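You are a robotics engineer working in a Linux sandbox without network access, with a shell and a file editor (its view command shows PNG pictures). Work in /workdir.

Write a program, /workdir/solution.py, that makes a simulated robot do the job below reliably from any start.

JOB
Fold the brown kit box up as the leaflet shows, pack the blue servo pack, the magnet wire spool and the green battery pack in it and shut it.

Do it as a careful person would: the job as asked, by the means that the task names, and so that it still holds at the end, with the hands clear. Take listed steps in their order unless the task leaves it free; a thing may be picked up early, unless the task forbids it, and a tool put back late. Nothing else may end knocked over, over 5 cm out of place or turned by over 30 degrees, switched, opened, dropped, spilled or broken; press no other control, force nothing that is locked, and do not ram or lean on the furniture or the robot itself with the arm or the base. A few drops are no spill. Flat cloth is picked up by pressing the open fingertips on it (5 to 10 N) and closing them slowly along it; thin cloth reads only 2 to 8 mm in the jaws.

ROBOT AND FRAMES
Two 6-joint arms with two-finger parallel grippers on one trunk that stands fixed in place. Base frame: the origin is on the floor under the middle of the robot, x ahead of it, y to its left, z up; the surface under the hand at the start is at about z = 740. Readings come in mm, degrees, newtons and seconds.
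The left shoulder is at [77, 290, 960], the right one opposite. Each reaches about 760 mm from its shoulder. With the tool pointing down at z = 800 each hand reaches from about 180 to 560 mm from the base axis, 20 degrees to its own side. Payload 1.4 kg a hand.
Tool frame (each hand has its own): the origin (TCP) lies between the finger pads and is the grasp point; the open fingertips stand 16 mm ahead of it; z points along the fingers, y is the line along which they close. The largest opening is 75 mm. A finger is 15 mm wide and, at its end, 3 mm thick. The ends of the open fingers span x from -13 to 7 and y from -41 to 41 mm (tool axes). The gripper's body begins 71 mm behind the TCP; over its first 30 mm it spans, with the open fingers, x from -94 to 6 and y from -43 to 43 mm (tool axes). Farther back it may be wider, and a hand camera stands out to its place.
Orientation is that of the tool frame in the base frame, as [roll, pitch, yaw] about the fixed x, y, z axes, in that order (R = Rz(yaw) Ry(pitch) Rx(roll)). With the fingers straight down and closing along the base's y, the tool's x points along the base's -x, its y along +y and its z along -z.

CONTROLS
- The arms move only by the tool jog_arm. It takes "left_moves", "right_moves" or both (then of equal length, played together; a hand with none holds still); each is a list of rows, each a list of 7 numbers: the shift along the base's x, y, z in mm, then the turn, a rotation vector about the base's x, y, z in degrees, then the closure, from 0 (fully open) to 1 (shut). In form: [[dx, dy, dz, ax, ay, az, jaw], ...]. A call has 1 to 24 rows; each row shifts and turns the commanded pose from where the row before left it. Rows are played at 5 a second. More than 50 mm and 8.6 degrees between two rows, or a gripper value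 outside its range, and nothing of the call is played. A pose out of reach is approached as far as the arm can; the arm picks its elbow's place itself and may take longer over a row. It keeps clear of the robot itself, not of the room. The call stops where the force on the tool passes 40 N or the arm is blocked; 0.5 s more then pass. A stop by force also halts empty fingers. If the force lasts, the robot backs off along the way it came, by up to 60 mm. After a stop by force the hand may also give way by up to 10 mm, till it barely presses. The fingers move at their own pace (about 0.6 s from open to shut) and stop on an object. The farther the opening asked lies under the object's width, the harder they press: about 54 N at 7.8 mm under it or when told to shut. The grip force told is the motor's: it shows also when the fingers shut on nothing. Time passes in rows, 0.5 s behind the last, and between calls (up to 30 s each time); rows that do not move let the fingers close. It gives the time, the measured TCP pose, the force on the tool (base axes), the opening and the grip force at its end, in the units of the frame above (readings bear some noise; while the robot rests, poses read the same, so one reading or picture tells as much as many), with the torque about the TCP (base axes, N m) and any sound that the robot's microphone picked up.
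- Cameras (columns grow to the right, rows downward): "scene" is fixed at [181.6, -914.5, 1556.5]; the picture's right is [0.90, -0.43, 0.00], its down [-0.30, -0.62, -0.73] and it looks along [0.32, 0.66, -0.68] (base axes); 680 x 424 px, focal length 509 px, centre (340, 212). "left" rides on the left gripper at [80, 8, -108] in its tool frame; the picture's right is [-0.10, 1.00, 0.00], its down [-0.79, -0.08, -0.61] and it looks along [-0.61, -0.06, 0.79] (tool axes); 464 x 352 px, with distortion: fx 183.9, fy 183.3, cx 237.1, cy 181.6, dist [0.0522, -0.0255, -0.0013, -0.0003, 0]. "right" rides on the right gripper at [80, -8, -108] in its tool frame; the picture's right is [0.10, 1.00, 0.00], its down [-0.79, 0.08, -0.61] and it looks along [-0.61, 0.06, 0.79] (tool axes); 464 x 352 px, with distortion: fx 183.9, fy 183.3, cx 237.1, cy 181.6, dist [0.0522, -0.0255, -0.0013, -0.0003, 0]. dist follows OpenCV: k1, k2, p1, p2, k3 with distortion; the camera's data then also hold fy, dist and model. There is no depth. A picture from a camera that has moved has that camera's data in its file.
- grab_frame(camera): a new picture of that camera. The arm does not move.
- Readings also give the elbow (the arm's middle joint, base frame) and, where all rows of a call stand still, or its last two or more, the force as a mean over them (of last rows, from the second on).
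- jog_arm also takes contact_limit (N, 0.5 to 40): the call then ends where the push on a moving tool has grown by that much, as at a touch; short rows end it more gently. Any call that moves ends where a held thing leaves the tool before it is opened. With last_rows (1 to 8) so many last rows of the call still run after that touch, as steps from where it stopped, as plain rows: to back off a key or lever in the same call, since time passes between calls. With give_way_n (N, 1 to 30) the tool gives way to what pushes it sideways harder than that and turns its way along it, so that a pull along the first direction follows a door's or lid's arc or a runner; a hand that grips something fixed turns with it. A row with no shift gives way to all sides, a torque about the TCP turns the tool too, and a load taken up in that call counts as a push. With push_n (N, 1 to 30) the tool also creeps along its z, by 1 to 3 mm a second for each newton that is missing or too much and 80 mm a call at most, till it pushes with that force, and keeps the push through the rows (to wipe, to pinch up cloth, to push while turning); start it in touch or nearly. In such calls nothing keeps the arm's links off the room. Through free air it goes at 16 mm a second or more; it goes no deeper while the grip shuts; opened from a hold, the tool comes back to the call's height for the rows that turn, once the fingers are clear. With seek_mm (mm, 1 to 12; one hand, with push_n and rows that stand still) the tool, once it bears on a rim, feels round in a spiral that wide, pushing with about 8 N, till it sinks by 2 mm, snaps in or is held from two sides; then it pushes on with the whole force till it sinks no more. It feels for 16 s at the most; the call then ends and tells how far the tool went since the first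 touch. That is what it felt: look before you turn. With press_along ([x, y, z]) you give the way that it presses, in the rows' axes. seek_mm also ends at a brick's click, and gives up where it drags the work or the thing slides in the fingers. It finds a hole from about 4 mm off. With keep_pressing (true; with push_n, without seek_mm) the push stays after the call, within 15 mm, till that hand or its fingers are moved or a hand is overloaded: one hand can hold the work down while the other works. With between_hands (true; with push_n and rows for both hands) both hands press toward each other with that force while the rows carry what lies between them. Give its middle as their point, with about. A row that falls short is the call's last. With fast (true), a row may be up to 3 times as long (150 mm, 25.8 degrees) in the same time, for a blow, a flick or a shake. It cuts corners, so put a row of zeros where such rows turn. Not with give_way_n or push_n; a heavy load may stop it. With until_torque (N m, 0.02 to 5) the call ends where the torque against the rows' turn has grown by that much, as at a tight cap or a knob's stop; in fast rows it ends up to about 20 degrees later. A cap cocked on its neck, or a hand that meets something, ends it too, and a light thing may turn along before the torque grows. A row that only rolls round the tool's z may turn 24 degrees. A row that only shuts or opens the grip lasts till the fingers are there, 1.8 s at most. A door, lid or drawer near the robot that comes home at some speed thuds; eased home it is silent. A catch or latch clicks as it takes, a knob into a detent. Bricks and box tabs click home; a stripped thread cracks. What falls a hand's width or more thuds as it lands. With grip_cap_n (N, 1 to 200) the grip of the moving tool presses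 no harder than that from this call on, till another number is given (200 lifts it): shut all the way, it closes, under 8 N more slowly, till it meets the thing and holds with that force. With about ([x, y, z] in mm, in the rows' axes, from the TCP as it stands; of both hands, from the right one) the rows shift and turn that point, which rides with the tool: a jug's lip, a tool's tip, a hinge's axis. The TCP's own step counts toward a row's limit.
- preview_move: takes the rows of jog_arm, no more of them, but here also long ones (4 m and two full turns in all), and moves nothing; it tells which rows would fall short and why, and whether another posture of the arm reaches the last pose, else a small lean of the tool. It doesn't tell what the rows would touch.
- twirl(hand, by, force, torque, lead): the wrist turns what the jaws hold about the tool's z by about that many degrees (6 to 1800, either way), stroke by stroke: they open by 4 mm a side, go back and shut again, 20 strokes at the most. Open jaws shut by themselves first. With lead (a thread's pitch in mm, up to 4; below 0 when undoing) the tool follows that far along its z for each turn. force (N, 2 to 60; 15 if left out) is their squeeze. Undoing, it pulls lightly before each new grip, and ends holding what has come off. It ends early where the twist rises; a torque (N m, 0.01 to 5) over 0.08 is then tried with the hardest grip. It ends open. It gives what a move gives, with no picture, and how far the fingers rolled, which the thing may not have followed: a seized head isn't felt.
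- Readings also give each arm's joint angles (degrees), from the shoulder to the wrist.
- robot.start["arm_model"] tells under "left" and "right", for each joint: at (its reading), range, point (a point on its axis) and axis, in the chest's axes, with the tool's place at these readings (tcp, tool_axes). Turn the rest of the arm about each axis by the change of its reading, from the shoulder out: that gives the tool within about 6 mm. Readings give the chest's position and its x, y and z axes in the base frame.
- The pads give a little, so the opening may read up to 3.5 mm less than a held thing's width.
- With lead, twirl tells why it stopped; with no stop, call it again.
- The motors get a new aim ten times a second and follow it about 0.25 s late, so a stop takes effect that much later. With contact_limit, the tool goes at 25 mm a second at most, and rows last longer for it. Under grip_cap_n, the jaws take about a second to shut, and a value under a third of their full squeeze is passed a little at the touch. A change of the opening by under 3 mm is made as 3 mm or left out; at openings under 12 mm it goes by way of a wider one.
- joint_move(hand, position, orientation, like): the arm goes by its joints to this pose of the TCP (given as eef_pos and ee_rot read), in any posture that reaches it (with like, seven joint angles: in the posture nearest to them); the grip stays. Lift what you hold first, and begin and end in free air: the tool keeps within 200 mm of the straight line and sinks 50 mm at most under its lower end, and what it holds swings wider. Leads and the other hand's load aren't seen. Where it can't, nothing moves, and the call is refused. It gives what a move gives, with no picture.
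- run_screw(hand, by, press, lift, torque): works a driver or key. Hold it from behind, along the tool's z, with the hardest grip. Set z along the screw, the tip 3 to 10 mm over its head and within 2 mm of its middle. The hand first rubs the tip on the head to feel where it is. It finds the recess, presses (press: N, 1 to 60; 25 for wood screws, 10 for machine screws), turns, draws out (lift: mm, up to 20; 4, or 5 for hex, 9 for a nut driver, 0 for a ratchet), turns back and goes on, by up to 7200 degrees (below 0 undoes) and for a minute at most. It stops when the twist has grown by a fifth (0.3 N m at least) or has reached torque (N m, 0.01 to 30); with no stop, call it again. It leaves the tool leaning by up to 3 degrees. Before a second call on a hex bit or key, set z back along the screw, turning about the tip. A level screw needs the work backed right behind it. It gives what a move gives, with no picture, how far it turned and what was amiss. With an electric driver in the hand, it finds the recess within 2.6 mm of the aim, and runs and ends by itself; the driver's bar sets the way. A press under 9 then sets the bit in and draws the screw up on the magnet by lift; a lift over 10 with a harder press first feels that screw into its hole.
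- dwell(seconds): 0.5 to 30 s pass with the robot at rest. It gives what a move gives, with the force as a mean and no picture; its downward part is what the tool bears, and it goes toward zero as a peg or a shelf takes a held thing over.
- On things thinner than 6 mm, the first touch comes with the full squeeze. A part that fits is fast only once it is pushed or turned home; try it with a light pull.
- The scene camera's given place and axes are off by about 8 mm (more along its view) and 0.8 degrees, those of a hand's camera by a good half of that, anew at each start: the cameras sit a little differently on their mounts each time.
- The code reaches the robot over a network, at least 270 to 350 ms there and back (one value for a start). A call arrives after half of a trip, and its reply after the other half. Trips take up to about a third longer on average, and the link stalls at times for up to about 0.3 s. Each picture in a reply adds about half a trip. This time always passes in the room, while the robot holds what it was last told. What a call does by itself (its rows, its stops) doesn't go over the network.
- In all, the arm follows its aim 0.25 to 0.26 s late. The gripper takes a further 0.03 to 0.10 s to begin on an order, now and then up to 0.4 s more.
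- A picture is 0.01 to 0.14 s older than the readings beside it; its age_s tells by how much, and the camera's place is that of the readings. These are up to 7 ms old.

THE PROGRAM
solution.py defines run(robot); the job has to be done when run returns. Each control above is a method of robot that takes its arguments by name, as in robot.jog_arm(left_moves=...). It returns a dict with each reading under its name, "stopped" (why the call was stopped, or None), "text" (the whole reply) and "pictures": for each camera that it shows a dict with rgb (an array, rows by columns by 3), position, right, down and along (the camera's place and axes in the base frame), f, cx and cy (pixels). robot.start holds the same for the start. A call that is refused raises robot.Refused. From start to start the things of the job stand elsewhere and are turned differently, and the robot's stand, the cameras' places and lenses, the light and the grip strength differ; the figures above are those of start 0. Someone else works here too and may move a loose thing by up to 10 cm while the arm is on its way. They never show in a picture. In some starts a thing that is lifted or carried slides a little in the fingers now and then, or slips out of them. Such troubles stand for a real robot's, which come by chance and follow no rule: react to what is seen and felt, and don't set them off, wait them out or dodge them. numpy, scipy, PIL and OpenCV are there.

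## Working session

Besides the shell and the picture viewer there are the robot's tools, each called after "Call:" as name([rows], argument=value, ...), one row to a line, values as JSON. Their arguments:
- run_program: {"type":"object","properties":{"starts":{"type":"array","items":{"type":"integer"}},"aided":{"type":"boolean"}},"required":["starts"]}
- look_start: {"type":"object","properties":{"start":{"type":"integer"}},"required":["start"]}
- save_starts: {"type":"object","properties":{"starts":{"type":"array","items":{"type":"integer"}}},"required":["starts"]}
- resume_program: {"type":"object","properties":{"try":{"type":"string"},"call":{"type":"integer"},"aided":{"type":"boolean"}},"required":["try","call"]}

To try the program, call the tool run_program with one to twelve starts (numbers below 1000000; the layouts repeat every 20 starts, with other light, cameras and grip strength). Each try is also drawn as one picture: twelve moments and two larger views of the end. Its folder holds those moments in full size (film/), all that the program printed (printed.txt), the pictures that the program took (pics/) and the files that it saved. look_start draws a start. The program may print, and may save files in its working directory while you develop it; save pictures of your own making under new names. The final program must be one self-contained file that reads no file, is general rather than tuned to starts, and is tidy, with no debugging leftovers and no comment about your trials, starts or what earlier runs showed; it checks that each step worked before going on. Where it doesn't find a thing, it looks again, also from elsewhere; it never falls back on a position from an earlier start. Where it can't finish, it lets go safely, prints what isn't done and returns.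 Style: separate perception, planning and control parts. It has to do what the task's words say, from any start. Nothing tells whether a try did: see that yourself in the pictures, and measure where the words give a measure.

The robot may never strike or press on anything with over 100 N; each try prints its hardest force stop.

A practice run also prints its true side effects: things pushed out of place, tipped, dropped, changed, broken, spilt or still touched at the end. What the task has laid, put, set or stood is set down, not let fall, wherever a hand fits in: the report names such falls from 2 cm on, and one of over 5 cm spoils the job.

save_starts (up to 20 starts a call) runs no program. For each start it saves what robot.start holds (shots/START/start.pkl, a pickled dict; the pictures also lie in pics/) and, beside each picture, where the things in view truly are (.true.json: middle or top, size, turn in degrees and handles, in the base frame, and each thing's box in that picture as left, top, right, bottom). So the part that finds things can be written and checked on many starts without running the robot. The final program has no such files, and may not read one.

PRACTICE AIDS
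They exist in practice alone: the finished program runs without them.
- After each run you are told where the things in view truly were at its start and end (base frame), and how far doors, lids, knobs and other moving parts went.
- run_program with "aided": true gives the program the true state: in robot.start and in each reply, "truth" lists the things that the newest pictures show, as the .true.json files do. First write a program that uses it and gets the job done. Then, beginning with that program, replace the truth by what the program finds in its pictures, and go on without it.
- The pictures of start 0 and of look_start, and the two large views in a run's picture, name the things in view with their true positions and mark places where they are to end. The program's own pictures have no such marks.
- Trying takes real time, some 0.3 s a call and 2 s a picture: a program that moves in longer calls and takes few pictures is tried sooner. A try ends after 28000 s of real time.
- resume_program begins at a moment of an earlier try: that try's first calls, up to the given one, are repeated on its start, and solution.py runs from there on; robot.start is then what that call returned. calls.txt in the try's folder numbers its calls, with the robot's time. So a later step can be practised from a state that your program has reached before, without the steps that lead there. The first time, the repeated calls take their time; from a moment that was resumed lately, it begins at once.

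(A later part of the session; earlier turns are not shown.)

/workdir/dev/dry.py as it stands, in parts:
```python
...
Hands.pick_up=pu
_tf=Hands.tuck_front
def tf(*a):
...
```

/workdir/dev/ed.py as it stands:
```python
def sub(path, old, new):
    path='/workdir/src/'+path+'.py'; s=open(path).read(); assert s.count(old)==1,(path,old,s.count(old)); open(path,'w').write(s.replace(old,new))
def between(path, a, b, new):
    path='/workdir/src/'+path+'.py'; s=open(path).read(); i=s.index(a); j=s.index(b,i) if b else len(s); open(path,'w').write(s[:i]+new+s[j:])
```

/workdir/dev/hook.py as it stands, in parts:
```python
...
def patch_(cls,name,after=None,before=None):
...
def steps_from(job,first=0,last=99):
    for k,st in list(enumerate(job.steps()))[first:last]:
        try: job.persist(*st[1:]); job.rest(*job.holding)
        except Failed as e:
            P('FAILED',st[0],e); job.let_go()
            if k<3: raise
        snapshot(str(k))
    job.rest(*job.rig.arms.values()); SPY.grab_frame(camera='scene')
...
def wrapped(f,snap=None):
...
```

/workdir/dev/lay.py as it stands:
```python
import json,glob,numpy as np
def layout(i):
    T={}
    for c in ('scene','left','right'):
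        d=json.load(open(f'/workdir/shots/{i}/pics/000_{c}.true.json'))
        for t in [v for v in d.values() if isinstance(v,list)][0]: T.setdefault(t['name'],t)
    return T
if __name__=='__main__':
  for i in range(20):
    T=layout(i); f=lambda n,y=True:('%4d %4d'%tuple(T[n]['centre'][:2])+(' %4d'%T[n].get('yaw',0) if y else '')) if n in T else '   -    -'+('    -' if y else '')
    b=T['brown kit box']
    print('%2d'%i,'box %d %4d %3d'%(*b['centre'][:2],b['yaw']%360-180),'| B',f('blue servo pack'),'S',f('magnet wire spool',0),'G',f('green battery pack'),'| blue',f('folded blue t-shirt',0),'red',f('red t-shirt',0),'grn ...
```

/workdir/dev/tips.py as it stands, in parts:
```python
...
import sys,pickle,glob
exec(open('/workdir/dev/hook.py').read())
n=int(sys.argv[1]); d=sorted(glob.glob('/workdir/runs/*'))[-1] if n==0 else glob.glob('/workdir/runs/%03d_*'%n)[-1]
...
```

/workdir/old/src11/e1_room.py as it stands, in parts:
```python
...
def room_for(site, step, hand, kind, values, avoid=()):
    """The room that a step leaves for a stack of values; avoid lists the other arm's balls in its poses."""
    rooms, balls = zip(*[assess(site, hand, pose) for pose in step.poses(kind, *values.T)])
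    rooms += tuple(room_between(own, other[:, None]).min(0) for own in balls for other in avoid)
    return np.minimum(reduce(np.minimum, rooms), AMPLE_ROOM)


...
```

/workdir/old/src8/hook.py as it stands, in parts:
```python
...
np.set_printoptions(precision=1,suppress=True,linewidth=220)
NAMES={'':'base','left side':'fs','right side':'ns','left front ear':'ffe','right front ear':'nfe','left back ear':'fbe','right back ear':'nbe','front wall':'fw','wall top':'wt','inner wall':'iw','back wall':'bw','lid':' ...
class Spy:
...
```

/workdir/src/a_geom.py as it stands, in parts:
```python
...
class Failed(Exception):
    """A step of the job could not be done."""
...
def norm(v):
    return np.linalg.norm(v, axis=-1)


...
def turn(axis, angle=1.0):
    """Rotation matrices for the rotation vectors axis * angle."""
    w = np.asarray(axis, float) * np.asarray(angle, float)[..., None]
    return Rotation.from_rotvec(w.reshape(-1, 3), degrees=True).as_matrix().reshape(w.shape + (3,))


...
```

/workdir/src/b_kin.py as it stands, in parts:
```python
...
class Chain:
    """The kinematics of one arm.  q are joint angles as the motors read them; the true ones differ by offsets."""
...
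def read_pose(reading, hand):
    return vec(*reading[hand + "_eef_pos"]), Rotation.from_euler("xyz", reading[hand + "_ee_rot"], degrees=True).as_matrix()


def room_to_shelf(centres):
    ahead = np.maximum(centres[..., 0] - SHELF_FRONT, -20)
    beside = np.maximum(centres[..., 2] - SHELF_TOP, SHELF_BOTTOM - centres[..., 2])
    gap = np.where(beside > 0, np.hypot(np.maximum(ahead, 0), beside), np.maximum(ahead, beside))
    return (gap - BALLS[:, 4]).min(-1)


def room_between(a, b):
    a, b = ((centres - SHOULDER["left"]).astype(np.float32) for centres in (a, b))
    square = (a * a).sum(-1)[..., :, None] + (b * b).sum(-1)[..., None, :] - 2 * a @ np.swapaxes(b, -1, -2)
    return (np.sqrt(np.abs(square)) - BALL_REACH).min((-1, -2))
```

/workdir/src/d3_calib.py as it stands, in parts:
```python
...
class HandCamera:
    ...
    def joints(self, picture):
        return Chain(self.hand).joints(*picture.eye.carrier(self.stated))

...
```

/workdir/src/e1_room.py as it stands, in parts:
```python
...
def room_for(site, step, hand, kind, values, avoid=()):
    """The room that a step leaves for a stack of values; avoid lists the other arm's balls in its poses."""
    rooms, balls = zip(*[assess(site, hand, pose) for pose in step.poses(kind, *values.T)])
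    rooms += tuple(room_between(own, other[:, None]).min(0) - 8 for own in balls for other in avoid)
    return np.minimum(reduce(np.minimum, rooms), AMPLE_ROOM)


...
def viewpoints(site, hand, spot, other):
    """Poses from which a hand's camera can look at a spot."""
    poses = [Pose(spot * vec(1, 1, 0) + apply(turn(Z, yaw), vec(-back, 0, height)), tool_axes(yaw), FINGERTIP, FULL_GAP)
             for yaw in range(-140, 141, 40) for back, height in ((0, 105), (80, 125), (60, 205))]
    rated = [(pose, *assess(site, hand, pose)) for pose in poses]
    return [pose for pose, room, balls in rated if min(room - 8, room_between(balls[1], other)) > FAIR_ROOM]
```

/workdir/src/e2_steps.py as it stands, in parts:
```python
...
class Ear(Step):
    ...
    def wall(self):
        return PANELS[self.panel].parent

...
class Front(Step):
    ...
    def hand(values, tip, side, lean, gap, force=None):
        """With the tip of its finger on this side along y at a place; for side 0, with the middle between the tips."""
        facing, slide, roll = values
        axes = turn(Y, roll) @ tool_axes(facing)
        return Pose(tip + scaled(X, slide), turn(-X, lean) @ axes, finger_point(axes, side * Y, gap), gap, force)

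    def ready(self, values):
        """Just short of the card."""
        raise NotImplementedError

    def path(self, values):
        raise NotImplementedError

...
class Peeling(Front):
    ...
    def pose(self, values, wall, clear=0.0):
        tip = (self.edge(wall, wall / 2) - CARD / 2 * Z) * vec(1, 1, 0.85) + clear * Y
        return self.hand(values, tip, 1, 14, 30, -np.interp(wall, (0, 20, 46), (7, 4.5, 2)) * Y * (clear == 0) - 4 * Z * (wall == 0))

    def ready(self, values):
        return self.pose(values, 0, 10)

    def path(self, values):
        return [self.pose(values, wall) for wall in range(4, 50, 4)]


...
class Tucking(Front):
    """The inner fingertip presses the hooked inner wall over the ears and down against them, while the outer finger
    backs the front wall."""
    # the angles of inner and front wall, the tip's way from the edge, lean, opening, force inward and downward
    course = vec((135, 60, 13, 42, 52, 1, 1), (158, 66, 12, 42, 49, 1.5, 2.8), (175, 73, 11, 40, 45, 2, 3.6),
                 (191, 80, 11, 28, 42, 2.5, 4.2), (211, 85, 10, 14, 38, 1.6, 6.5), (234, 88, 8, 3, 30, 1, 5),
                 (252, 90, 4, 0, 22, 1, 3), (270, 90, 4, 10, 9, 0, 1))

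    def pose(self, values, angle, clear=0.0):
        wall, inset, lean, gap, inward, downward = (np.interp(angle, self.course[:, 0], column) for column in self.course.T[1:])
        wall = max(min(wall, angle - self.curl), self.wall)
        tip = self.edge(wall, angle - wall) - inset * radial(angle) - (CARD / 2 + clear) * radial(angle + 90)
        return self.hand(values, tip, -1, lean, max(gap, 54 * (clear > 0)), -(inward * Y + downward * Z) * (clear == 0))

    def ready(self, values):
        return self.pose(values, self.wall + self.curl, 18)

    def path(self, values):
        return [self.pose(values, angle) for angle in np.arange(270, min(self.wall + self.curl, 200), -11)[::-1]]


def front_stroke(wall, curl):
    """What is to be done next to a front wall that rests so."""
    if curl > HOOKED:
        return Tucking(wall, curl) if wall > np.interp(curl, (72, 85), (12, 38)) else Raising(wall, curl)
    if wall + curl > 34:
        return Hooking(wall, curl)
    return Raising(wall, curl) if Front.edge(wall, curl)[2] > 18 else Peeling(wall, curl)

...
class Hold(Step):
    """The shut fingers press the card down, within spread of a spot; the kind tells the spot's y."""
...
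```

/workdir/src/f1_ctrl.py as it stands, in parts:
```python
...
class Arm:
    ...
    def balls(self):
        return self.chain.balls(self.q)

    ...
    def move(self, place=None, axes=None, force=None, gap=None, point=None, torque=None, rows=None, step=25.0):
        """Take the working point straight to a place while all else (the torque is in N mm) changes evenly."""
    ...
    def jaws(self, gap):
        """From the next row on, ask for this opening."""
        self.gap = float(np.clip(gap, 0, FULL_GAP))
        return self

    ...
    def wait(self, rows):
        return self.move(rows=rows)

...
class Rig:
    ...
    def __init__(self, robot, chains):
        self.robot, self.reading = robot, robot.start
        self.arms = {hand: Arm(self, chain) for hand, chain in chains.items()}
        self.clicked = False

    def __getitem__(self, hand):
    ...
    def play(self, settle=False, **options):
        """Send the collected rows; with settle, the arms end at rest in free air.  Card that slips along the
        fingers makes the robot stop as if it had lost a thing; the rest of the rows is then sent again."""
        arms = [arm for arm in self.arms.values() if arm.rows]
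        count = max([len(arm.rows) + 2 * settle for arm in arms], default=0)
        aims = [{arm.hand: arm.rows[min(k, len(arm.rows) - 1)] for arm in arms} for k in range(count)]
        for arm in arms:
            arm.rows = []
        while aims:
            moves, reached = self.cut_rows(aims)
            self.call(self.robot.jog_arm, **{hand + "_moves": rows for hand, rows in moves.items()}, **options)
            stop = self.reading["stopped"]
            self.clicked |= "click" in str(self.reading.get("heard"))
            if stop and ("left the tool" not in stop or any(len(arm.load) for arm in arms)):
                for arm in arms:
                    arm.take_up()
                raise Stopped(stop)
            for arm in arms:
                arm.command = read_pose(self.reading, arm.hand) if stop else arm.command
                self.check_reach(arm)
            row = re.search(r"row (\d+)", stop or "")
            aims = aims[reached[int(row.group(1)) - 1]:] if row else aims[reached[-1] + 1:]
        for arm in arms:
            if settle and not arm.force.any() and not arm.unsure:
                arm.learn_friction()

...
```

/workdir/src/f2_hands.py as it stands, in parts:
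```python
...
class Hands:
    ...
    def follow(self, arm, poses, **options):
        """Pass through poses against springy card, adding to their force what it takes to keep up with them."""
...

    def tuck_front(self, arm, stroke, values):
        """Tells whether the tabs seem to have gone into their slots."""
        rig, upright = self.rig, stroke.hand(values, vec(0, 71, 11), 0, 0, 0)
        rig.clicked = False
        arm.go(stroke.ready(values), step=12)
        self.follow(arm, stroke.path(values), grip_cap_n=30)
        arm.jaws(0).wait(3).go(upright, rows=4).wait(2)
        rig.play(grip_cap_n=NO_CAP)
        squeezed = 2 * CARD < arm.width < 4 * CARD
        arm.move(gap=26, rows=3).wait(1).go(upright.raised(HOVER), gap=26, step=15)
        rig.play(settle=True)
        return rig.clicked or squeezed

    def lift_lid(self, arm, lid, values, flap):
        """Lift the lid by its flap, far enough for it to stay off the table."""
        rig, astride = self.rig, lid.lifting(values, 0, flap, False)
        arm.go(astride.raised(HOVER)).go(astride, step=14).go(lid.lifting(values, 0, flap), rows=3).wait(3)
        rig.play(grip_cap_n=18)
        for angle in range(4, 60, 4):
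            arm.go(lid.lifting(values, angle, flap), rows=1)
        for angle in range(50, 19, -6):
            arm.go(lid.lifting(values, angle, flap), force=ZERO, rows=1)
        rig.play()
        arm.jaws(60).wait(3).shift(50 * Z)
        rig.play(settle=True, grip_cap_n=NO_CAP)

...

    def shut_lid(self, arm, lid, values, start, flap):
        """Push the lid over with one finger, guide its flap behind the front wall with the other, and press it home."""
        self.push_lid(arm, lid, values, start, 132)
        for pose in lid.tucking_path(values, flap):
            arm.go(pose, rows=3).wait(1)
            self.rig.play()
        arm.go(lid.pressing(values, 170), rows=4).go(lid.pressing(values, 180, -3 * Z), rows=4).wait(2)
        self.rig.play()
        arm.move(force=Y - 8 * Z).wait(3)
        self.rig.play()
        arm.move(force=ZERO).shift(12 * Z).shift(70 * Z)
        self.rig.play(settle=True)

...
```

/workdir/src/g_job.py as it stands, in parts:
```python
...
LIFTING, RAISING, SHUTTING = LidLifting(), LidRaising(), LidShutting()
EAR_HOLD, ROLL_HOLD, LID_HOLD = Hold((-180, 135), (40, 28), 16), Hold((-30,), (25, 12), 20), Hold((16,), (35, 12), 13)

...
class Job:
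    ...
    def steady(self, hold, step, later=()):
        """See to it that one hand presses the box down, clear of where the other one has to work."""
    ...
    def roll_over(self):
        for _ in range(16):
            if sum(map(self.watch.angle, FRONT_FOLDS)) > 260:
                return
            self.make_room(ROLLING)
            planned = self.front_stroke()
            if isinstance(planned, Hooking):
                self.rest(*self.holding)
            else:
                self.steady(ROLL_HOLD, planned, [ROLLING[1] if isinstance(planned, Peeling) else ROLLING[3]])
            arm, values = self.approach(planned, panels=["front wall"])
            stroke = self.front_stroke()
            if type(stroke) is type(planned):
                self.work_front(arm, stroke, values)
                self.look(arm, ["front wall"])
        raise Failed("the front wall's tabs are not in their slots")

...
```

```bash
cd /workdir && python dev/lv.py 66 12 0 400 v | head -120
```

```text
snap /workdir/runs/064_start12/snap_2.pkl 0.005656854249492863 ['stopped', 'text', 'time_s', 'left_eef_pos', 'left_ee_rot', 'left_contact_force', 'left_mean force', 'left
161 station (349,87,-4) -> (334,58,-14) -11>24 3s
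163 TOW  l ['far side', (87.0), 180] -0 0 r24 |l fs 91/88
170 PRESS_DOWN  r -30 16 -5 165 -2 -16 r20
175 VAR 14 7 4 4 [ -1.5 173.1   0.4] [2. 8. 3.] -> [ -1.6 170.6  21.1] [-1.  6. -3.] iw=4 wt=5 fw=7
178 VAR 14 7 8 4 [ -1.6 181.8  -0.2] [ 3. 10.  9.] -> [ -1.3 170.5  22. ] [-1.  6. -2.] iw=4 wt=5 fw=7
181 VAR 4 7 8 4 [ -1.6 183.4  -0.2] [-0. 10. 13.] -> [  2.3 146.9  23.2] [ 1.  0. -2.]
184 VAR 14 11 8 4 [ -2.1 171.3   0. ] [2. 9. 7.] -> [ -2.9 168.5  23.5] [ 0. 10. -1.] iw=7 wt=8 fw=7
187 VAR 4 11 8 4 [ -2.3 172.3  -0.3] [-1.  9. 11.] -> [ -1.5 169.8  22.3] [-1. 10. -1.] iw=7 wt=7 fw=5
190 VAR -6 9 8 4 [ -2.2 182.8   5.5] [-3. 11. 12.] -> [  5.7 138.4  20.3] [ 0.  0. -2.]
193 VAR 26 9 8 4 [  0.3 172.5   1.3] [3. 8. 5.] -> [ -0.8 155.   26.8] [ 0.  2. -2.]
196 VAR 4 9 8 2 [ -1.8 182.8   0.1] [ 2. 12. 13.] -> [ -1.2 139.1  23.3] [ 0.  1. -2.]
199 VAR 4 9 8 12 [ -1.  184.3   0.2] [-0. 11. 13.] -> [  4.9 149.3  22.3] [-1.  0. -1.]
203 PEEL_FRONT  l 0 -0 -0 r24 |l fw 15/16 wt -1/1(5) iw -1/1(5) |l wt -0/1(5) iw -1/1(5)
208 RAISE_FRONT  l 0 -3 -2 r19
209 l g[-3 164 35] e[-3 -4 7] F[3 5 -1] w0/0 iw=3 wt=3 fw=27 fs=87 ns=85 nfe=85 ffe=84
210 l g[-3 155 49] e[-3 -3 3] F[3 5 -1] w0/0 iw=4 wt=5 fw=33 fs=87 ns=85 nfe=85 ffe=84
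211 l g[-3 144 62] e[-3 -1 1] F[4 5 -1] w0/0 iw=5 wt=6 fw=40 fs=87 ns=85 nfe=85 ffe=84
212 l g[-3 131 72] e[-2 0 -1] F[4 5 -2] w0/0 iw=6 wt=8 fw=47 fs=87 nfe=85 ns=85 ffe=84
213 l g[-3 117 80] e[-2 -1 0] F[4 4 -2] w0/0 iw=6 wt=8 fw=58 fs=86 nfe=85 ffe=85 ns=85
214 l g[-3 103 86] e[-2 -0 -1] F[4 3 -2] w0/0 iw=6 wt=8 fw=67 fs=86 nfe=86 ffe=86 ns=84
215 l g[-3 89 90] e[-2 1 -3] F[4 2 0] w0/0 iw=6 wt=7 fw=76 fs=86 nfe=88 ffe=88 ns=84
216 l g[-3 74 91] e[-2 1 -3] F[4 3 -1] w0/0 iw=6 wt=7 fw=86 fs=86 nfe=89 ffe=89 ns=84
217 l g[-3 164 93] e[1 1 2] F[-0 0 -2] w0/0 fs=86 ns=84 fw=41 ffe=84 nfe=85 |l fw 41/41(10) wt -0/1(5) iw -1/1(5) |l fw 42/41 wt -1/1(5) iw -1/1(5) |l wt 0/1(4) iw 0/1(4)
225 HOOK_FRONT  l 0 -0 -0 r24
226 l g[-6 134 55] e[-2 -2 -2] F[0 -1 1] w2/0 iw=3 wt=3 fw=40 nfe=85 ffe=84 ns=84 fs=86
228 l g[-6 111 25] e[0 1 4] F[-3 2 14] w2/0 iw=114 fw=14 wt=9 nfe=85 ffe=100 ns=84 fs=87
229 l g[-6 127 94] e[-1 -3 2] F[-0 -1 -1] w42/42 iw=64 fw=22 nfe=85 ffe=84 ns=84 fs=88 |l fw 22/22 wt 6/1(7) iw 63/64(8) |r wt 2/1(5) iw 60/64(6)
233 PRESS_DOWN  r -30 2 1 -53 -15 -2 r15 |l wt 4/1(4) iw 61/64(5)
236 TUCK_FRONT  l 0 -6 3 r18
237 l g[-6 121 63] e[0 1 1] F[4 2 -2] w52/52 iw=68 wt=2 fw=32 ns=84 fs=88 nfe=85 ffe=84
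238 l g[-6 108 71] e[2 1 -1] F[4 3 -2] w52/52 iw=72 wt=2 fw=39 nfe=85 ffe=84 ns=84 fs=88
239 l g[-6 95 76] e[2 2 -2] F[4 3 -2] w52/52 iw=75 wt=2 fw=48 nfe=85 ffe=84 ns=84 fs=87
240 l g[-6 82 77] e[1 2 -1] F[4 3 -1] w52/52 iw=77 wt=3 fw=56 nfe=85 ffe=85 ns=84 fs=86
241 l g[-6 76 74] e[2 2 0] F[2 2 0] w52/52 wt=3 iw=80 fw=60 nfe=85 ffe=86 ns=84 fs=86
242 l g[-6 69 70] e[2 2 -0] F[-0 2 3] w52/50 wt=4 iw=84 fw=64 nfe=85 ffe=86 ns=84 fs=86
243 l g[-6 62 66] e[1 -0 -1] F[1 2 3] w49/49 wt=5 iw=93 fw=68 nfe=86 ffe=87 ns=84 fs=86
244 l g[-6 55 61] e[0 -1 -1] F[2 1 3] w46/46 iw=100 wt=6 fw=68 nfe=86 ffe=87 ns=84 fs=86
245 l g[-6 50 56] e[1 1 0] F[3 2 2] w43/44 iw=104 wt=7 fw=73 nfe=92 ffe=87 ns=84 fs=86
246 l g[-6 46 49] e[0 0 1] F[1 3 -0] w40/42 iw=108 wt=7 fw=80 nfe=88 ffe=88 ns=85 fs=86
247 l g[-6 44 43] e[-0 -1 1] F[-2 2 2] w40/39 iw=112 wt=7 fw=84 nfe=89 ffe=89 ns=86 fs=86
248 l g[-6 44 36] e[-2 -1 -3] F[-3 3 4] w36/37 iw=122 wt=8 fw=87 nfe=89 ffe=89 ns=87 fs=87
249 l g[-6 46 30] e[-2 -0 -2] F[-4 3 5] w32/33 iw=130 wt=8 fw=90 nfe=90 ffe=90 ns=87 fs=87
250 l g[-6 49 24] e[-2 -0 1] F[-4 3 4] w28/29 iw=132 wt=11 fw=90 nfe=90 ffe=90 ns=87 fs=87
251 l g[-6 54 18] e[-2 0 6] F[-4 4 6] w24/24 iw=132 wt=18 fw=90 nfe=90 ffe=90 ns=87 fs=87
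252 l g[-6 60 14] e[-1 1 11] F[4 -1 7] w19/17 iw=130 wt=27 fw=90 nfe=90 ffe=90 ns=88 fs=88
253 l g[-6 60 14] e[-1 1 10] F[2 -1 7] w18/17 iw=128 fw=90 wt=31 nfe=90 ffe=90 ns=88 fs=88
254 l g[-6 60 14] e[-1 1 9] F[4 -0 8] w18/17 iw=127 fw=90 wt=34 nfe=90 ffe=90 ns=88 fs=88
255 l g[-6 68 13] e[-1 0 9] F[5 -2 7] w13/9 iw=127 fw=91 wt=43 nfe=90 ffe=90 ns=88 fs=88
256 l g[-6 68 13] e[-1 1 8] F[4 -2 6] w12/9 iw=125 fw=90 wt=47 nfe=90 ffe=90 ns=88 fs=88
257 l g[-6 68 13] e[-1 1 8] F[4 -3 7] w12/9 iw=124 fw=90 wt=49 nfe=90 ffe=90 ns=88 fs=88
258 l g[-6 71 11] e[-2 3 8] F[-5 3 6] w8/0 iw=120 fw=90 wt=59 nfe=90 ffe=90 ns=88 fs=88
259 l g[-6 71 72] e[2 2 2] F[-0 -0 -1] w26/26 iw=76 wt=29 fw=52 nfe=85 ffe=86 ns=85 fs=88 |l fw 53/52 wt 37/29(12) iw 73/76(10) ffe 88/86(8) nfe 88/85(8)
261 NOTE [('the right forearm leant on something, up to 9 N', '')] |l m0.69/67 (342,52,-10)T(350,58,-10) wt 29/29(7) iw 70/76(6) ffe 88/86(8) nfe 86/85(8)
262 TUCK_FRONT  l 0 2 -0 r14
263 l g[2 67 64] e[-4 -1 -4] F[-1 1 3] w48/49 iw=83 wt=31 fw=54 ffe=86 nfe=85 ns=85 fs=87
264 l g[2 55 61] e[-3 -0 -3] F[3 1 -2] w48/46 iw=83 wt=31 fw=61 ffe=86 nfe=88 ns=85 fs=87
265 l g[2 50 56] e[-3 1 -0] F[3 2 0] w45/44 iw=84 wt=31 fw=68 ffe=87 nfe=96 ns=86 fs=87
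266 l g[2 46 49] e[-3 -1 -1] F[-0 1 -0] w43/42 iw=87 wt=32 fw=76 ffe=88 nfe=99 ns=90 fs=87
267 l g[2 44 43] e[-4 -1 -2] F[-2 0 0] w40/39 iw=92 wt=34 fw=81 ffe=89 nfe=89 ns=88 fs=88
268 l g[2 44 36] e[-4 -1 -7] F[-4 1 2] w37/37 iw=100 wt=37 fw=84 ffe=89 nfe=89 ns=89 fs=89
269 l g[2 46 30] e[-4 -0 -4] F[-5 2 2] w32/33 iw=106 fw=86 wt=39 ffe=89 nfe=89 ns=89 fs=89
270 l g[2 49 24] e[-5 0 -1] F[-5 2 2] w28/29 iw=110 fw=88 wt=41 ffe=89 nfe=89 ns=89 fs=89
271 l g[2 54 18] e[-4 0 3] F[-4 2 5] w24/24 iw=114 fw=89 wt=42 ffe=90 nfe=90 ns=89 fs=89
272 l g[2 60 14] e[-3 2 4] F[3 -1 2] w16/17 iw=122 fw=90 wt=46 ffe=90 nfe=90 ns=88 fs=89
273 l g[2 68 13] e[-3 -0 5] F[4 -3 -1] w12/9 iw=123 fw=90 wt=51 ffe=90 nfe=90 ns=88 fs=89
274 l g[2 71 11] e[-4 2 4] F[-4 2 3] w8/0 iw=120 fw=90 wt=59 ffe=90 nfe=90 ns=88 fs=89
275 l g[2 71 72] e[-0 1 2] F[0 -0 -2] w26/26 iw=76 wt=31 fw=52 ffe=86 nfe=85 ns=85 fs=88 |l fw 53/52 wt 37/31(12) iw 75/76(10) ffe 88/86(8) nfe 88/85(8)
277 NOTE [('the right forearm leant on something, up to 5 N', '')] |l m0.68/65 (343,52,-10)T(351,59,-9) wt 29/31(7) iw 72/76(7) ffe 88/86(8) nfe 86/85(8)
278 TUCK_FRONT  l 0 -1 0 r14
279 l g[-1 68 63] e[-3 -2 -2] F[-0 2 2] w48/49 wt=32 iw=79 fw=55 ffe=86 nfe=85 ns=85 fs=87
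280 l g[-1 56 61] e[-2 -1 -3] F[4 1 -0] w46/46 iw=81 wt=33 fw=63 ffe=87 nfe=92 ns=85 fs=87
281 l g[-1 50 56] e[-2 0 -1] F[2 2 0] w43/44 iw=82 wt=33 fw=71 ffe=87 nfe=100 ns=88 fs=87
282 l g[-1 46 49] e[-3 -0 -2] F[-1 1 -2] w40/42 iw=88 wt=34 fw=78 ffe=88 nfe=92 ns=89 fs=88
283 l g[-1 44 43] e[-3 -1 -3] F[-2 2 0] w39/39 iw=92 wt=36 fw=81 ffe=89 nfe=89 ns=89 fs=89
284 l g[-1 44 36] e[-3 -0 -5] F[-4 1 4] w36/37 iw=99 wt=38 fw=84 ffe=89 nfe=89 ns=89 fs=89
285 l g[-1 46 30] e[-3 0 -3] F[-5 1 3] w32/33 iw=104 fw=86 wt=40 ffe=89 nfe=89 ns=89 fs=89
286 l g[-1 49 24] e[-3 0 -1] F[-4 2 2] w28/29 iw=109 fw=88 wt=42 ffe=89 nfe=89 ns=89 fs=89
287 l g[-1 54 18] e[-3 -0 2] F[-2 3 3] w24/24 iw=113 fw=89 wt=44 ffe=90 nfe=90 ns=89 fs=89
288 l g[-1 60 14] e[-2 1 3] F[4 -1 1] w17/17 iw=120 fw=90 wt=47 ffe=90 nfe=90 ns=88 fs=89
289 l g[-1 68 13] e[-2 -0 3] F[6 -4 0] w12/9 fw=90 iw=123 wt=52 ffe=90 nfe=90 ns=88 fs=89
290 l g[-1 71 11] e[-3 2 3] F[-5 3 3] w8/0 iw=120 fw=90 wt=60 ffe=90 nfe=90 ns=88 fs=89
291 l g[-1 71 72] e[0 -1 1] F[0 1 -2] w26/26 iw=76 wt=32 fw=52 ffe=86 nfe=85 ns=85 fs=88 |l fw 52/52 wt 39/32(11) iw 71/76(10) ffe 88/86(8) nfe 88/85(8)
293 NOTE [('the right forearm leant on something, up to 5 N', '')] |l wt 31/32(7) iw 70/76(7) ffe 88/86(8) nfe 86/85(8)
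294 TUCK_FRONT  l 0 -2 0 r14
295 l g[-2 69 63] e[-2 -0 -2] F[-0 1 2] w48/49 iw=80 wt=33 fw=52 ffe=85 nfe=85 ns=85 fs=88
296 l g[-2 57 61] e[-1 -2 -2] F[4 3 -1] w48/46 iw=81 wt=34 fw=62 ffe=86 nfe=93 ns=85 fs=87
297 l g[-2 50 56] e[-2 2 -1] F[3 3 1] w42/44 iw=83 wt=34 fw=69 ffe=92 nfe=100 ns=88 fs=88
298 l g[-2 46 49] e[-2 -1 -1] F[-0 2 -1] w42/42 iw=85 wt=34 fw=79 ffe=89 nfe=105 ns=92 fs=88
299 l g[-2 44 43] e[-1 1 1] F[-3 1 1] w39/39 iw=91 wt=33 fw=80 ffe=89 nfe=90 ns=89 fs=88
300 l g[-2 44 36] e[-2 -0 -5] F[-3 2 5] w35/37 iw=98 wt=39 fw=84 ffe=89 nfe=89 ns=89 fs=89
301 l g[-2 46 30] e[-2 -0 -3] F[-4 1 3] w32/33 iw=103 fw=86 wt=41 ffe=89 nfe=89 ns=89 fs=89
302 l g[-2 49 24] e[-2 0 -0] F[-5 3 3] w28/29 iw=107 fw=87 wt=43 ffe=89 nfe=89 ns=89 fs=89
303 l g[-2 54 18] e[-2 1 2] F[-4 3 4] w23/24 iw=113 fw=89 wt=45 ffe=90 nfe=90 ns=88 fs=89
304 l g[-2 60 14] e[-1 1 4] F[4 -1 2] w16/17 iw=120 fw=90 wt=48 ffe=90 nfe=90 ns=88 fs=89
305 l g[-2 68 13] e[-1 0 4] F[4 -3 -0] w12/9 fw=90 iw=123 wt=52 ffe=90 nfe=90 ns=88 fs=89
306 l g[-2 71 11] e[-2 2 4] F[-5 3 4] w8/0 iw=120 fw=90 wt=60 ffe=90 nfe=90 ns=88 fs=89
307 l g[-2 71 72] e[0 1 1] F[-0 0 -2] w26/26 iw=76 wt=33 fw=52 ffe=86 nfe=85 ns=85 fs=88 |l fw 53/52 wt 38/33(11) iw 75/76(10) ffe 88/86(8) nfe 88/85(8) |l wt 29/33(7) iw
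310 TUCK_FRONT  l 0 -3 1 r15
311 l g[-3 69 63] e[-3 -0 -2] F[-1 1 3] w49/49 wt=34 iw=79 fw=54 ffe=86 nfe=85 ns=85 fs=87
312 l g[-3 57 61] e[-2 -1 -2] F[2 2 -1] w46/46 iw=80 wt=34 fw=61 ffe=86 nfe=92 ns=85 fs=87
313 l g[-3 50 56] e[-2 0 -1] F[3 2 -1] w43/44 iw=81 wt=34 fw=70 ffe=87 nfe=101 ns=88 fs=87
314 l g[-3 46 49] e[-2 -0 -2] F[2 1 -1] w40/42 iw=87 wt=35 fw=78 ffe=88 nfe=89 ns=88 fs=88
315 l g[-3 44 43] e[-3 -2 -4] F[-3 1 1] w39/39 iw=92 wt=37 fw=81 nfe=89 ffe=89 ns=89 fs=89
316 l g[-3 44 36] e[-3 -1 -5] F[-4 1 3] w35/37 iw=98 wt=40 fw=84 ffe=89 nfe=89 ns=89 fs=89
317 l g[-3 46 30] e[-3 -0 -3] F[-4 1 3] w32/33 iw=102 fw=86 wt=41 ffe=89 nfe=89 ns=89 fs=89
318 l g[-3 49 24] e[-3 -0 -0] F[-3 3 3] w28/29 iw=107 fw=87 wt=43 ffe=89 nfe=89 ns=89 fs=89
319 l g[-3 54 18] e[-3 1 3] F[-5 3 4] w23/24 iw=113 fw=89 wt=45 ffe=90 nfe=90 ns=89 fs=89
320 l g[-3 60 14] e[-2 2 4] F[5 -1 0] w16/17 iw=120 fw=90 wt=48 ffe=90 nfe=90 ns=88 fs=89
321 l g[-3 68 13] e[-1 -0 5] F[5 -4 1] w12/9 iw=122 fw=90 wt=52 ffe=90 nfe=90 ns=88 fs=89
322 l g[-3 71 11] e[-3 2 4] F[-4 2 3] w8/0 iw=120 fw=90 wt=60 ffe=90 nfe=90 ns=88 fs=89
323 l g[-3 71 72] e[1 0 -1] F[0 -1 -2] w26/26 iw=76 wt=33 fw=52 ffe=86 nfe=85 ns=85 fs=88 |l fw 53/52 wt 37/33(11) iw 76/76(11) ffe 88/86(8) nfe 89/85(8) |l m0.62/54 (344
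326 TUCK_FRONT  l 0 -0 -5 r15
327 l g[-0 70 62] e[-3 -2 -3] F[-0 1 2] w48/49 wt=34 iw=79 fw=52 nfe=85 ffe=86 ns=85 fs=88
328 l g[-0 58 60] e[-3 -2 -2] F[3 1 -1] w48/46 iw=80 wt=34 fw=60 nfe=88 ffe=86 ns=85 fs=87
329 l g[-0 50 56] e[-3 1 -2] F[3 2 0] w42/44 iw=83 wt=34 fw=69 nfe=97 ffe=87 ns=88 fs=87
330 l g[-0 46 49] e[-3 -1 -1] F[-0 2 0] w41/42 iw=83 wt=34 fw=78 nfe=106 ffe=88 ns=91 fs=87
331 l g[-0 44 43] e[-3 1 4] F[-1 5 5] w38/39 wt=33 iw=87 fw=80 nfe=104 ffe=88 ns=92 fs=87
332 l g[-0 44 36] e[-5 -1 -5] F[-4 1 3] w35/37 iw=97 wt=39 fw=84 nfe=89 ffe=89 ns=89 fs=89
```

```bash
cd /workdir && cp runs/064_start12/snap_2.pkl runs/066_start12/ && python - <<'EOF'
import sys; sys.path.insert(0,'/workdir/dev')
from data import *
d='/workdir/runs/066_start12'; log=pickle.load(open(d+'/log.pkl','rb')); off={h:pickle.load(open(d+'/snap_2.pkl','rb'))['cams'][h][0] for h in HANDS}
for i,(k,kw,r) in enumerate(log):
    n=i+161
    if k=='jog_arm' and (256<=n<=264 or 274<=n<=278):
        B=[Chain(h,off[h]).balls(Chain(h).joints(*read_pose(r,h))) for h in HANDS]
        D=norm(B[0][:,None]-B[1][None])-BALL_REACH; a,b=np.unravel_index(D.argmin(),D.shape)
        print(n,[len(kw.get(h+'_moves') or []) for h in HANDS],'room %.0f'%D.min(),BALLS[a],BALLS[b],'shelf',room_to_shelf(B[1]).round(0),[x for x in r if 'leant' in x],r['left_eef_pos'],r['left_ee_rot'])
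        if any('leant' in x for x in r):
            r0=[x[2] for x in log[:i] if x[0]=='jog_arm'][-1]; p,ax=read_pose(r0,'left'); out=[]
            for row in kw['left_moves']:
                p=p+row[:3]; ax=turn(row[3:6])@ax; L=Chain('left',off['left']).balls(Chain('left').joints(p,ax)); D=norm(L[:,None]-B[1][None])-BALL_REACH; a,b=np.unravel_index(D.argmin(),D.shape); out.append('%.0f(%d,%d)'%(D.min(),BALLS[a,0],BALLS[b,0]))
            print('   ',out)
EOF
```

```text
256 [2, 0] room 34 [  0.   1. -60. -66.   5.] [  0.   1.  60. -66.   5.] shelf 88.0 [] [358.4, 126.4, 775.4] [-170.5, -1.7, 168.2]
257 [2, 0] room 34 [  0.   1. -60. -66.   5.] [  0.   1.  60. -66.   5.] shelf 88.0 [] [358.4, 126.6, 775.4] [-170.5, -1.5, 168.2]
258 [9, 0] room 21 [  0.   1. -60. -66.   5.] [  0.   1.  60. -66.   5.] shelf 87.0 [] [357.1, 124.6, 774.1] [-180.0, -2.5, 168.5]
259 [11, 0] room 7 [  0.   1. -60. -66.   5.] [  2. -68.   0.  11.  29.] shelf 88.0 [] [360.4, 122.6, 829.5] [179.4, -1.6, 169.5]
261 [18, 0] room 61 [  0.  -5. -40.  29.   6.] [  0.   1.  60. -66.   5.] shelf 87.0 ['the right forearm leant on something, up to 9 N'] [371.7, 167.0, 820.9] [-139.0, 2.0, 169.3]
    ['-4(0,2)', '-3(0,2)', '1(0,2)', '14(0,2)', '15(0,2)', '28(0,2)', '31(0,2)', '35(0,2)', '39(0,2)', '45(0,2)', '53(0,2)', '48(0,2)', '55(0,2)', '65(0,2)', '65(0,0)', '66(0,0)', '66(0,0)', '66(0,0)']
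263 [3, 0] room 41 [  0.  -5. -40.  29.   6.] [  0.   6.  51. -29.   6.] shelf 87.0 [] [366.5, 147.0, 793.0] [-138.8, 1.3, 169.5]
264 [2, 0] room 30 [  0.  -5. -40.  29.   6.] [  0.   6.  51. -29.   6.] shelf 87.0 [] [365.9, 135.5, 793.6] [-140.3, 1.9, 169.3]
274 [9, 0] room 18 [  0.   1. -60. -66.   5.] [  0.   1.  60. -66.   5.] shelf 87.0 [] [364.3, 124.4, 769.8] [-179.8, 0.8, 168.8]
275 [11, 0] room 8 [  0.   1. -60. -66.   5.] [  2. -68.   0.  11.  29.] shelf 87.0 [] [368.0, 122.4, 828.7] [179.7, 2.1, 169.9]
277 [18, 0] room 60 [  0.  -5. -40.  29.   6.] [  0.   1.  60. -66.   5.] shelf 87.0 ['the right forearm leant on something, up to 5 N'] [371.1, 165.5, 819.2] [-139.5, 2.0, 169.5]
    ['-4(0,2)', '-1(0,2)', '2(0,2)', '15(0,2)', '17(0,2)', '28(0,2)', '29(0,2)', '32(0,2)', '37(0,2)', '43(0,2)', '51(0,2)', '47(0,2)', '54(0,2)', '65(0,2)', '63(0,0)', '65(0,0)', '65(0,0)', '65(0,0)']
```

View /workdir/runs/066_start12/film.png

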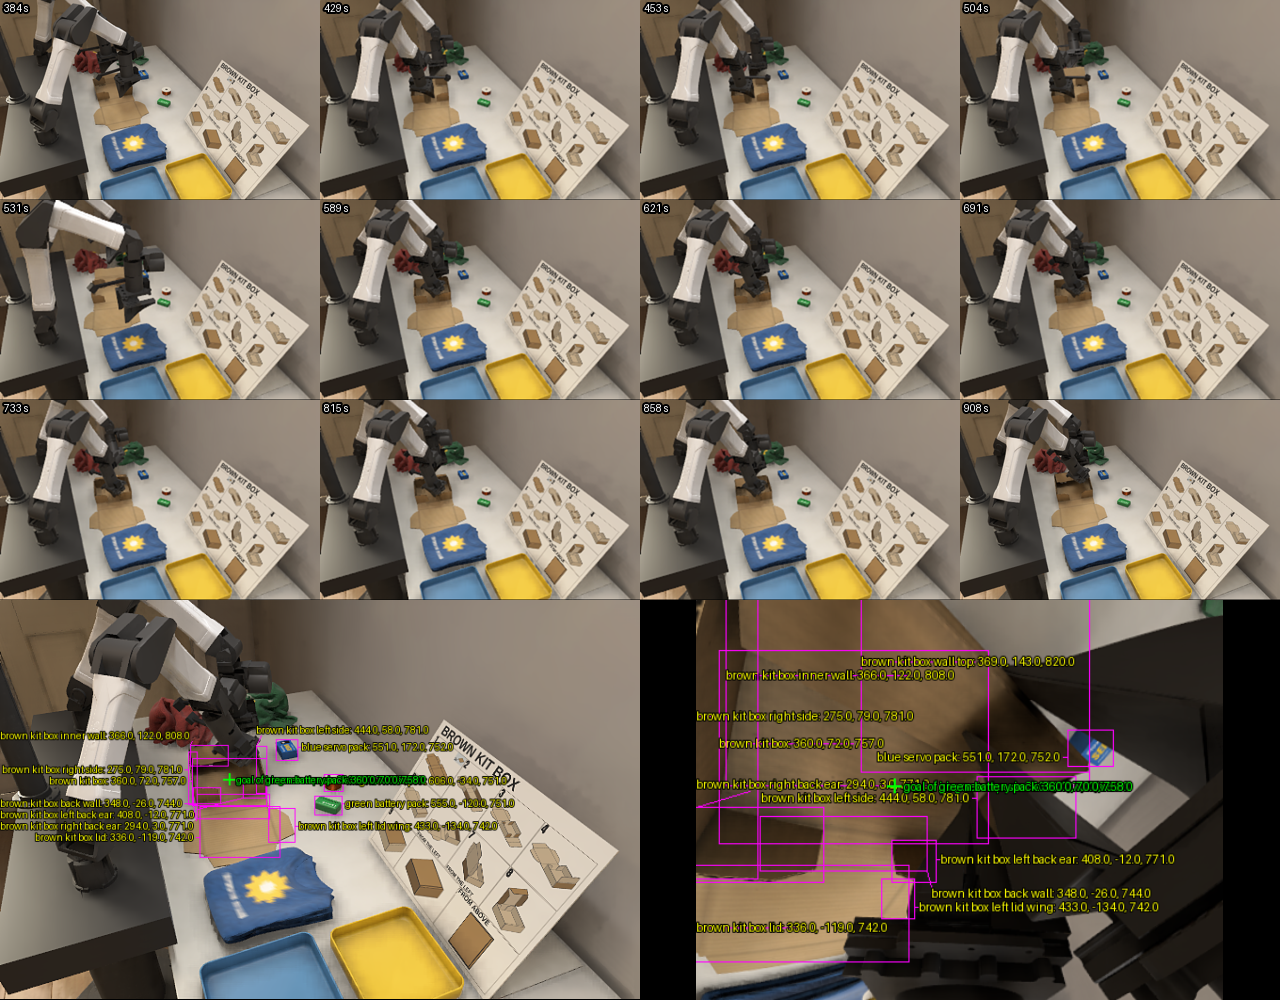

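```bash
cd /workdir && cat > /tmp/e3.py <<'EOF'
exec(open('/workdir/dev/ed.py').read())
sub('b_kin','''def room_between(a, b):
''','''def room_between(a, b):
    """Between the balls of two arms; their last centimetre counts threefold."""
''')
sub('b_kin','''    return (np.sqrt(np.abs(square)) - BALL_REACH).min((-1, -2))''','''    gap = (np.sqrt(np.abs(square)) - BALL_REACH).min((-1, -2))
    return np.minimum(gap - 8, 3 * (gap - 10))''')
sub('e1_room','room_between(own, other[:, None]).min(0) - 8 for','room_between(own, other[:, None]).min(0) for')
sub('e1_room','min(room - 8, room_between(balls[1], other)) > FAIR_ROOM','min(room - 8, room_between(balls[1], other) + 4) > FAIR_ROOM')
sub('e2_steps','-np.interp(wall, (0, 20, 46), (7, 4.5, 2)) * Y * (clear == 0) - 4 * Z * (wall == 0))','-np.interp(wall, (0, 8, 20, 46), (11, 9, 4.5, 2)) * Y * (clear == 0) - 3 * Z * (wall == 0))')
sub('e2_steps','''(234, 88, 8, 3, 30, 1, 5),
                 (252, 90, 4, 0, 22, 1, 3), (270, 90, 4, 10, 9, 0, 1))''','''(234, 88, 9, 3, 30, 1, 5),
                 (252, 90, 9, 0, 22, 1, 4), (270, 90, 9, 0, 9, 1, 4))''')
sub('e2_steps','''-11)[::-1]]

''','''-11)[::-1]]

    def latching(self, values):
        """As the shut jaws lean inward, they drag the inner wall down past the front wall."""
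        return self.hand(values, vec(0, 66.5, 15), -1, -25, 22, -14 * Z)

    def poses(self, *values):
        return [*super().poses(*values), self.latching(values), self.hand(values, vec(0, 82, 95), 0, 12, 70)]

''')
between('f2_hands','    def tuck_front(','    def lift_lid(','''    def tuck_front(self, arm, stroke, values):
        """Tells whether the tabs may have gone into their slots."""
        rig, (*_, latching, clear) = self.rig, stroke.poses(*values)
        arm.go(stroke.ready(values), step=12)
        self.follow(arm, stroke.path(values), grip_cap_n=30)
        arm.jaws(0).wait(3)
        rig.play(grip_cap_n=40)
        squeezed = 2 * CARD < arm.width < 5 * CARD
        if squeezed:
            arm.go(latching, gap=0, torque=1300 * X, rows=8).wait(3)
            rig.play()
        arm.jaws(40).move(force=ZERO, torque=ZERO, rows=2).go(stroke.hand(values, vec(0, 74, 22), 0, 0, 70)).go(clear, step=15)
        rig.play(settle=True, grip_cap_n=NO_CAP)
        return squeezed

''')
sub('f1_ctrl','''        self.clicked = False
''','')
sub('f1_ctrl','''            self.clicked |= "click" in str(self.reading.get("heard"))
''','')
sub('g_job','''EAR_HOLD, ROLL_HOLD, LID_HOLD = Hold((-180, 135), (40, 28), 16), Hold((-30,), (25, 12), 20), Hold((16,), (35, 12), 13)''',
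'''EAR_HOLD, LID_HOLD = Hold((-180, 135), (40, 28), 16), Hold((16,), (35, 12), 13)
FRONT_HOLD, TUCK_HOLD = Hold((-30,), (25, 12), 20), Hold((-180,), (40, 28), 16)''')
sub('g_job','''            else:
                self.steady(ROLL_HOLD, planned, [ROLLING[1] if isinstance(planned, Peeling) else ROLLING[3]])
''','''            elif isinstance(planned, Tucking):
                self.steady(TUCK_HOLD, planned)
            else:
                self.steady(FRONT_HOLD, planned, [ROLLING[1]])
''')
EOF
python /tmp/e3.py && cat > solution.py <<'EOF'
exec(open('/workdir/dev/hook.py').read())
VERBOSE={'tuck_front','shut_lid'}
WATCHED=['front wall','wall top','inner wall']
NT=[0]
def lim(*a):
    NT[0]+=1
    if NT[0]>2: raise Failed('enough')
patch_(Hands,'tuck_front',None,lim)
def main(job):
    steps_from(job,0,4)
run=wrapped(main)
EOF
python dev/dry.py "[12,18]"; grep "FRONT\|PRESS" /tmp/dry/12/out.txt | cut -c1-100; sed -i "s/steps_from(job,0,4)/steps_from(job,3,4)/; s/wrapped(main)/wrapped(main,find_snap('064_start*\/snap_2.pkl'))/" solution.py; tail -3 solution.py
```

```text
12 (364,74,-0) 9>17 | (344,54,-7) -3>22 | end  cpu 19  t=179/469
18 (372,-42,-8) -15>22 | (332,-80,-14) -37>15 | end  cpu 36  t=184/487
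96/256 PRESS_DOWN  l 135 -9 9 20 -1 7 room 24
110/300 PRESS_DOWN  r -180 -0 -2 -22 0 1 room 24
128/364 PRESS_DOWN  r -30 2 3 -53 -3 5 room 16
130/369 PEEL_FRONT  l 0 -2 -9 room 22
133/380 RAISE_FRONT  l 0 1 2 room 14
147/404 HOOK_FRONT  l 0 -0 -0 room 24
153/425 PRESS_DOWN  r -180 -2 -0 -14 1 2 room 24
155/430 TUCK_FRONT  l 0 -0 -0 room 24
def main(job):
    steps_from(job,3,4)
run=wrapped(main,find_snap('064_start*/snap_2.pkl'))
```

```bash
cd /workdir && cat solution.py && ls runs | tail -20 && wc -l src/*
```

```text
exec(open('/workdir/dev/hook.py').read())
VERBOSE={'tuck_front','shut_lid'}
WATCHED=['front wall','wall top','inner wall']
NT=[0]
def lim(*a):
    NT[0]+=1
    if NT[0]>2: raise Failed('enough')
patch_(Hands,'tuck_front',None,lim)
def main(job):
    steps_from(job,3,4)
run=wrapped(main,find_snap('064_start*/snap_2.pkl'))
062_start12
062_start15
062_start17
062_start18
062_start3
062_start6
063_start12
063_start15
063_start17
063_start18
063_start3
063_start6
064_start12
064_start15
064_start17
064_start18
064_start3
064_start6
065_start12
066_start12
   123 src/a_geom.py
   105 src/b_kin.py
   151 src/c_box.py
   107 src/d1_sight.py
   184 src/d2_fit.py
    67 src/d3_calib.py
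    93 src/d4_table.py
   143 src/d5_watch.py
   206 src/e1_room.py
   453 src/e2_steps.py
   210 src/f1_ctrl.py
   234 src/f2_hands.py
   425 src/g_job.py
  2501 total
```

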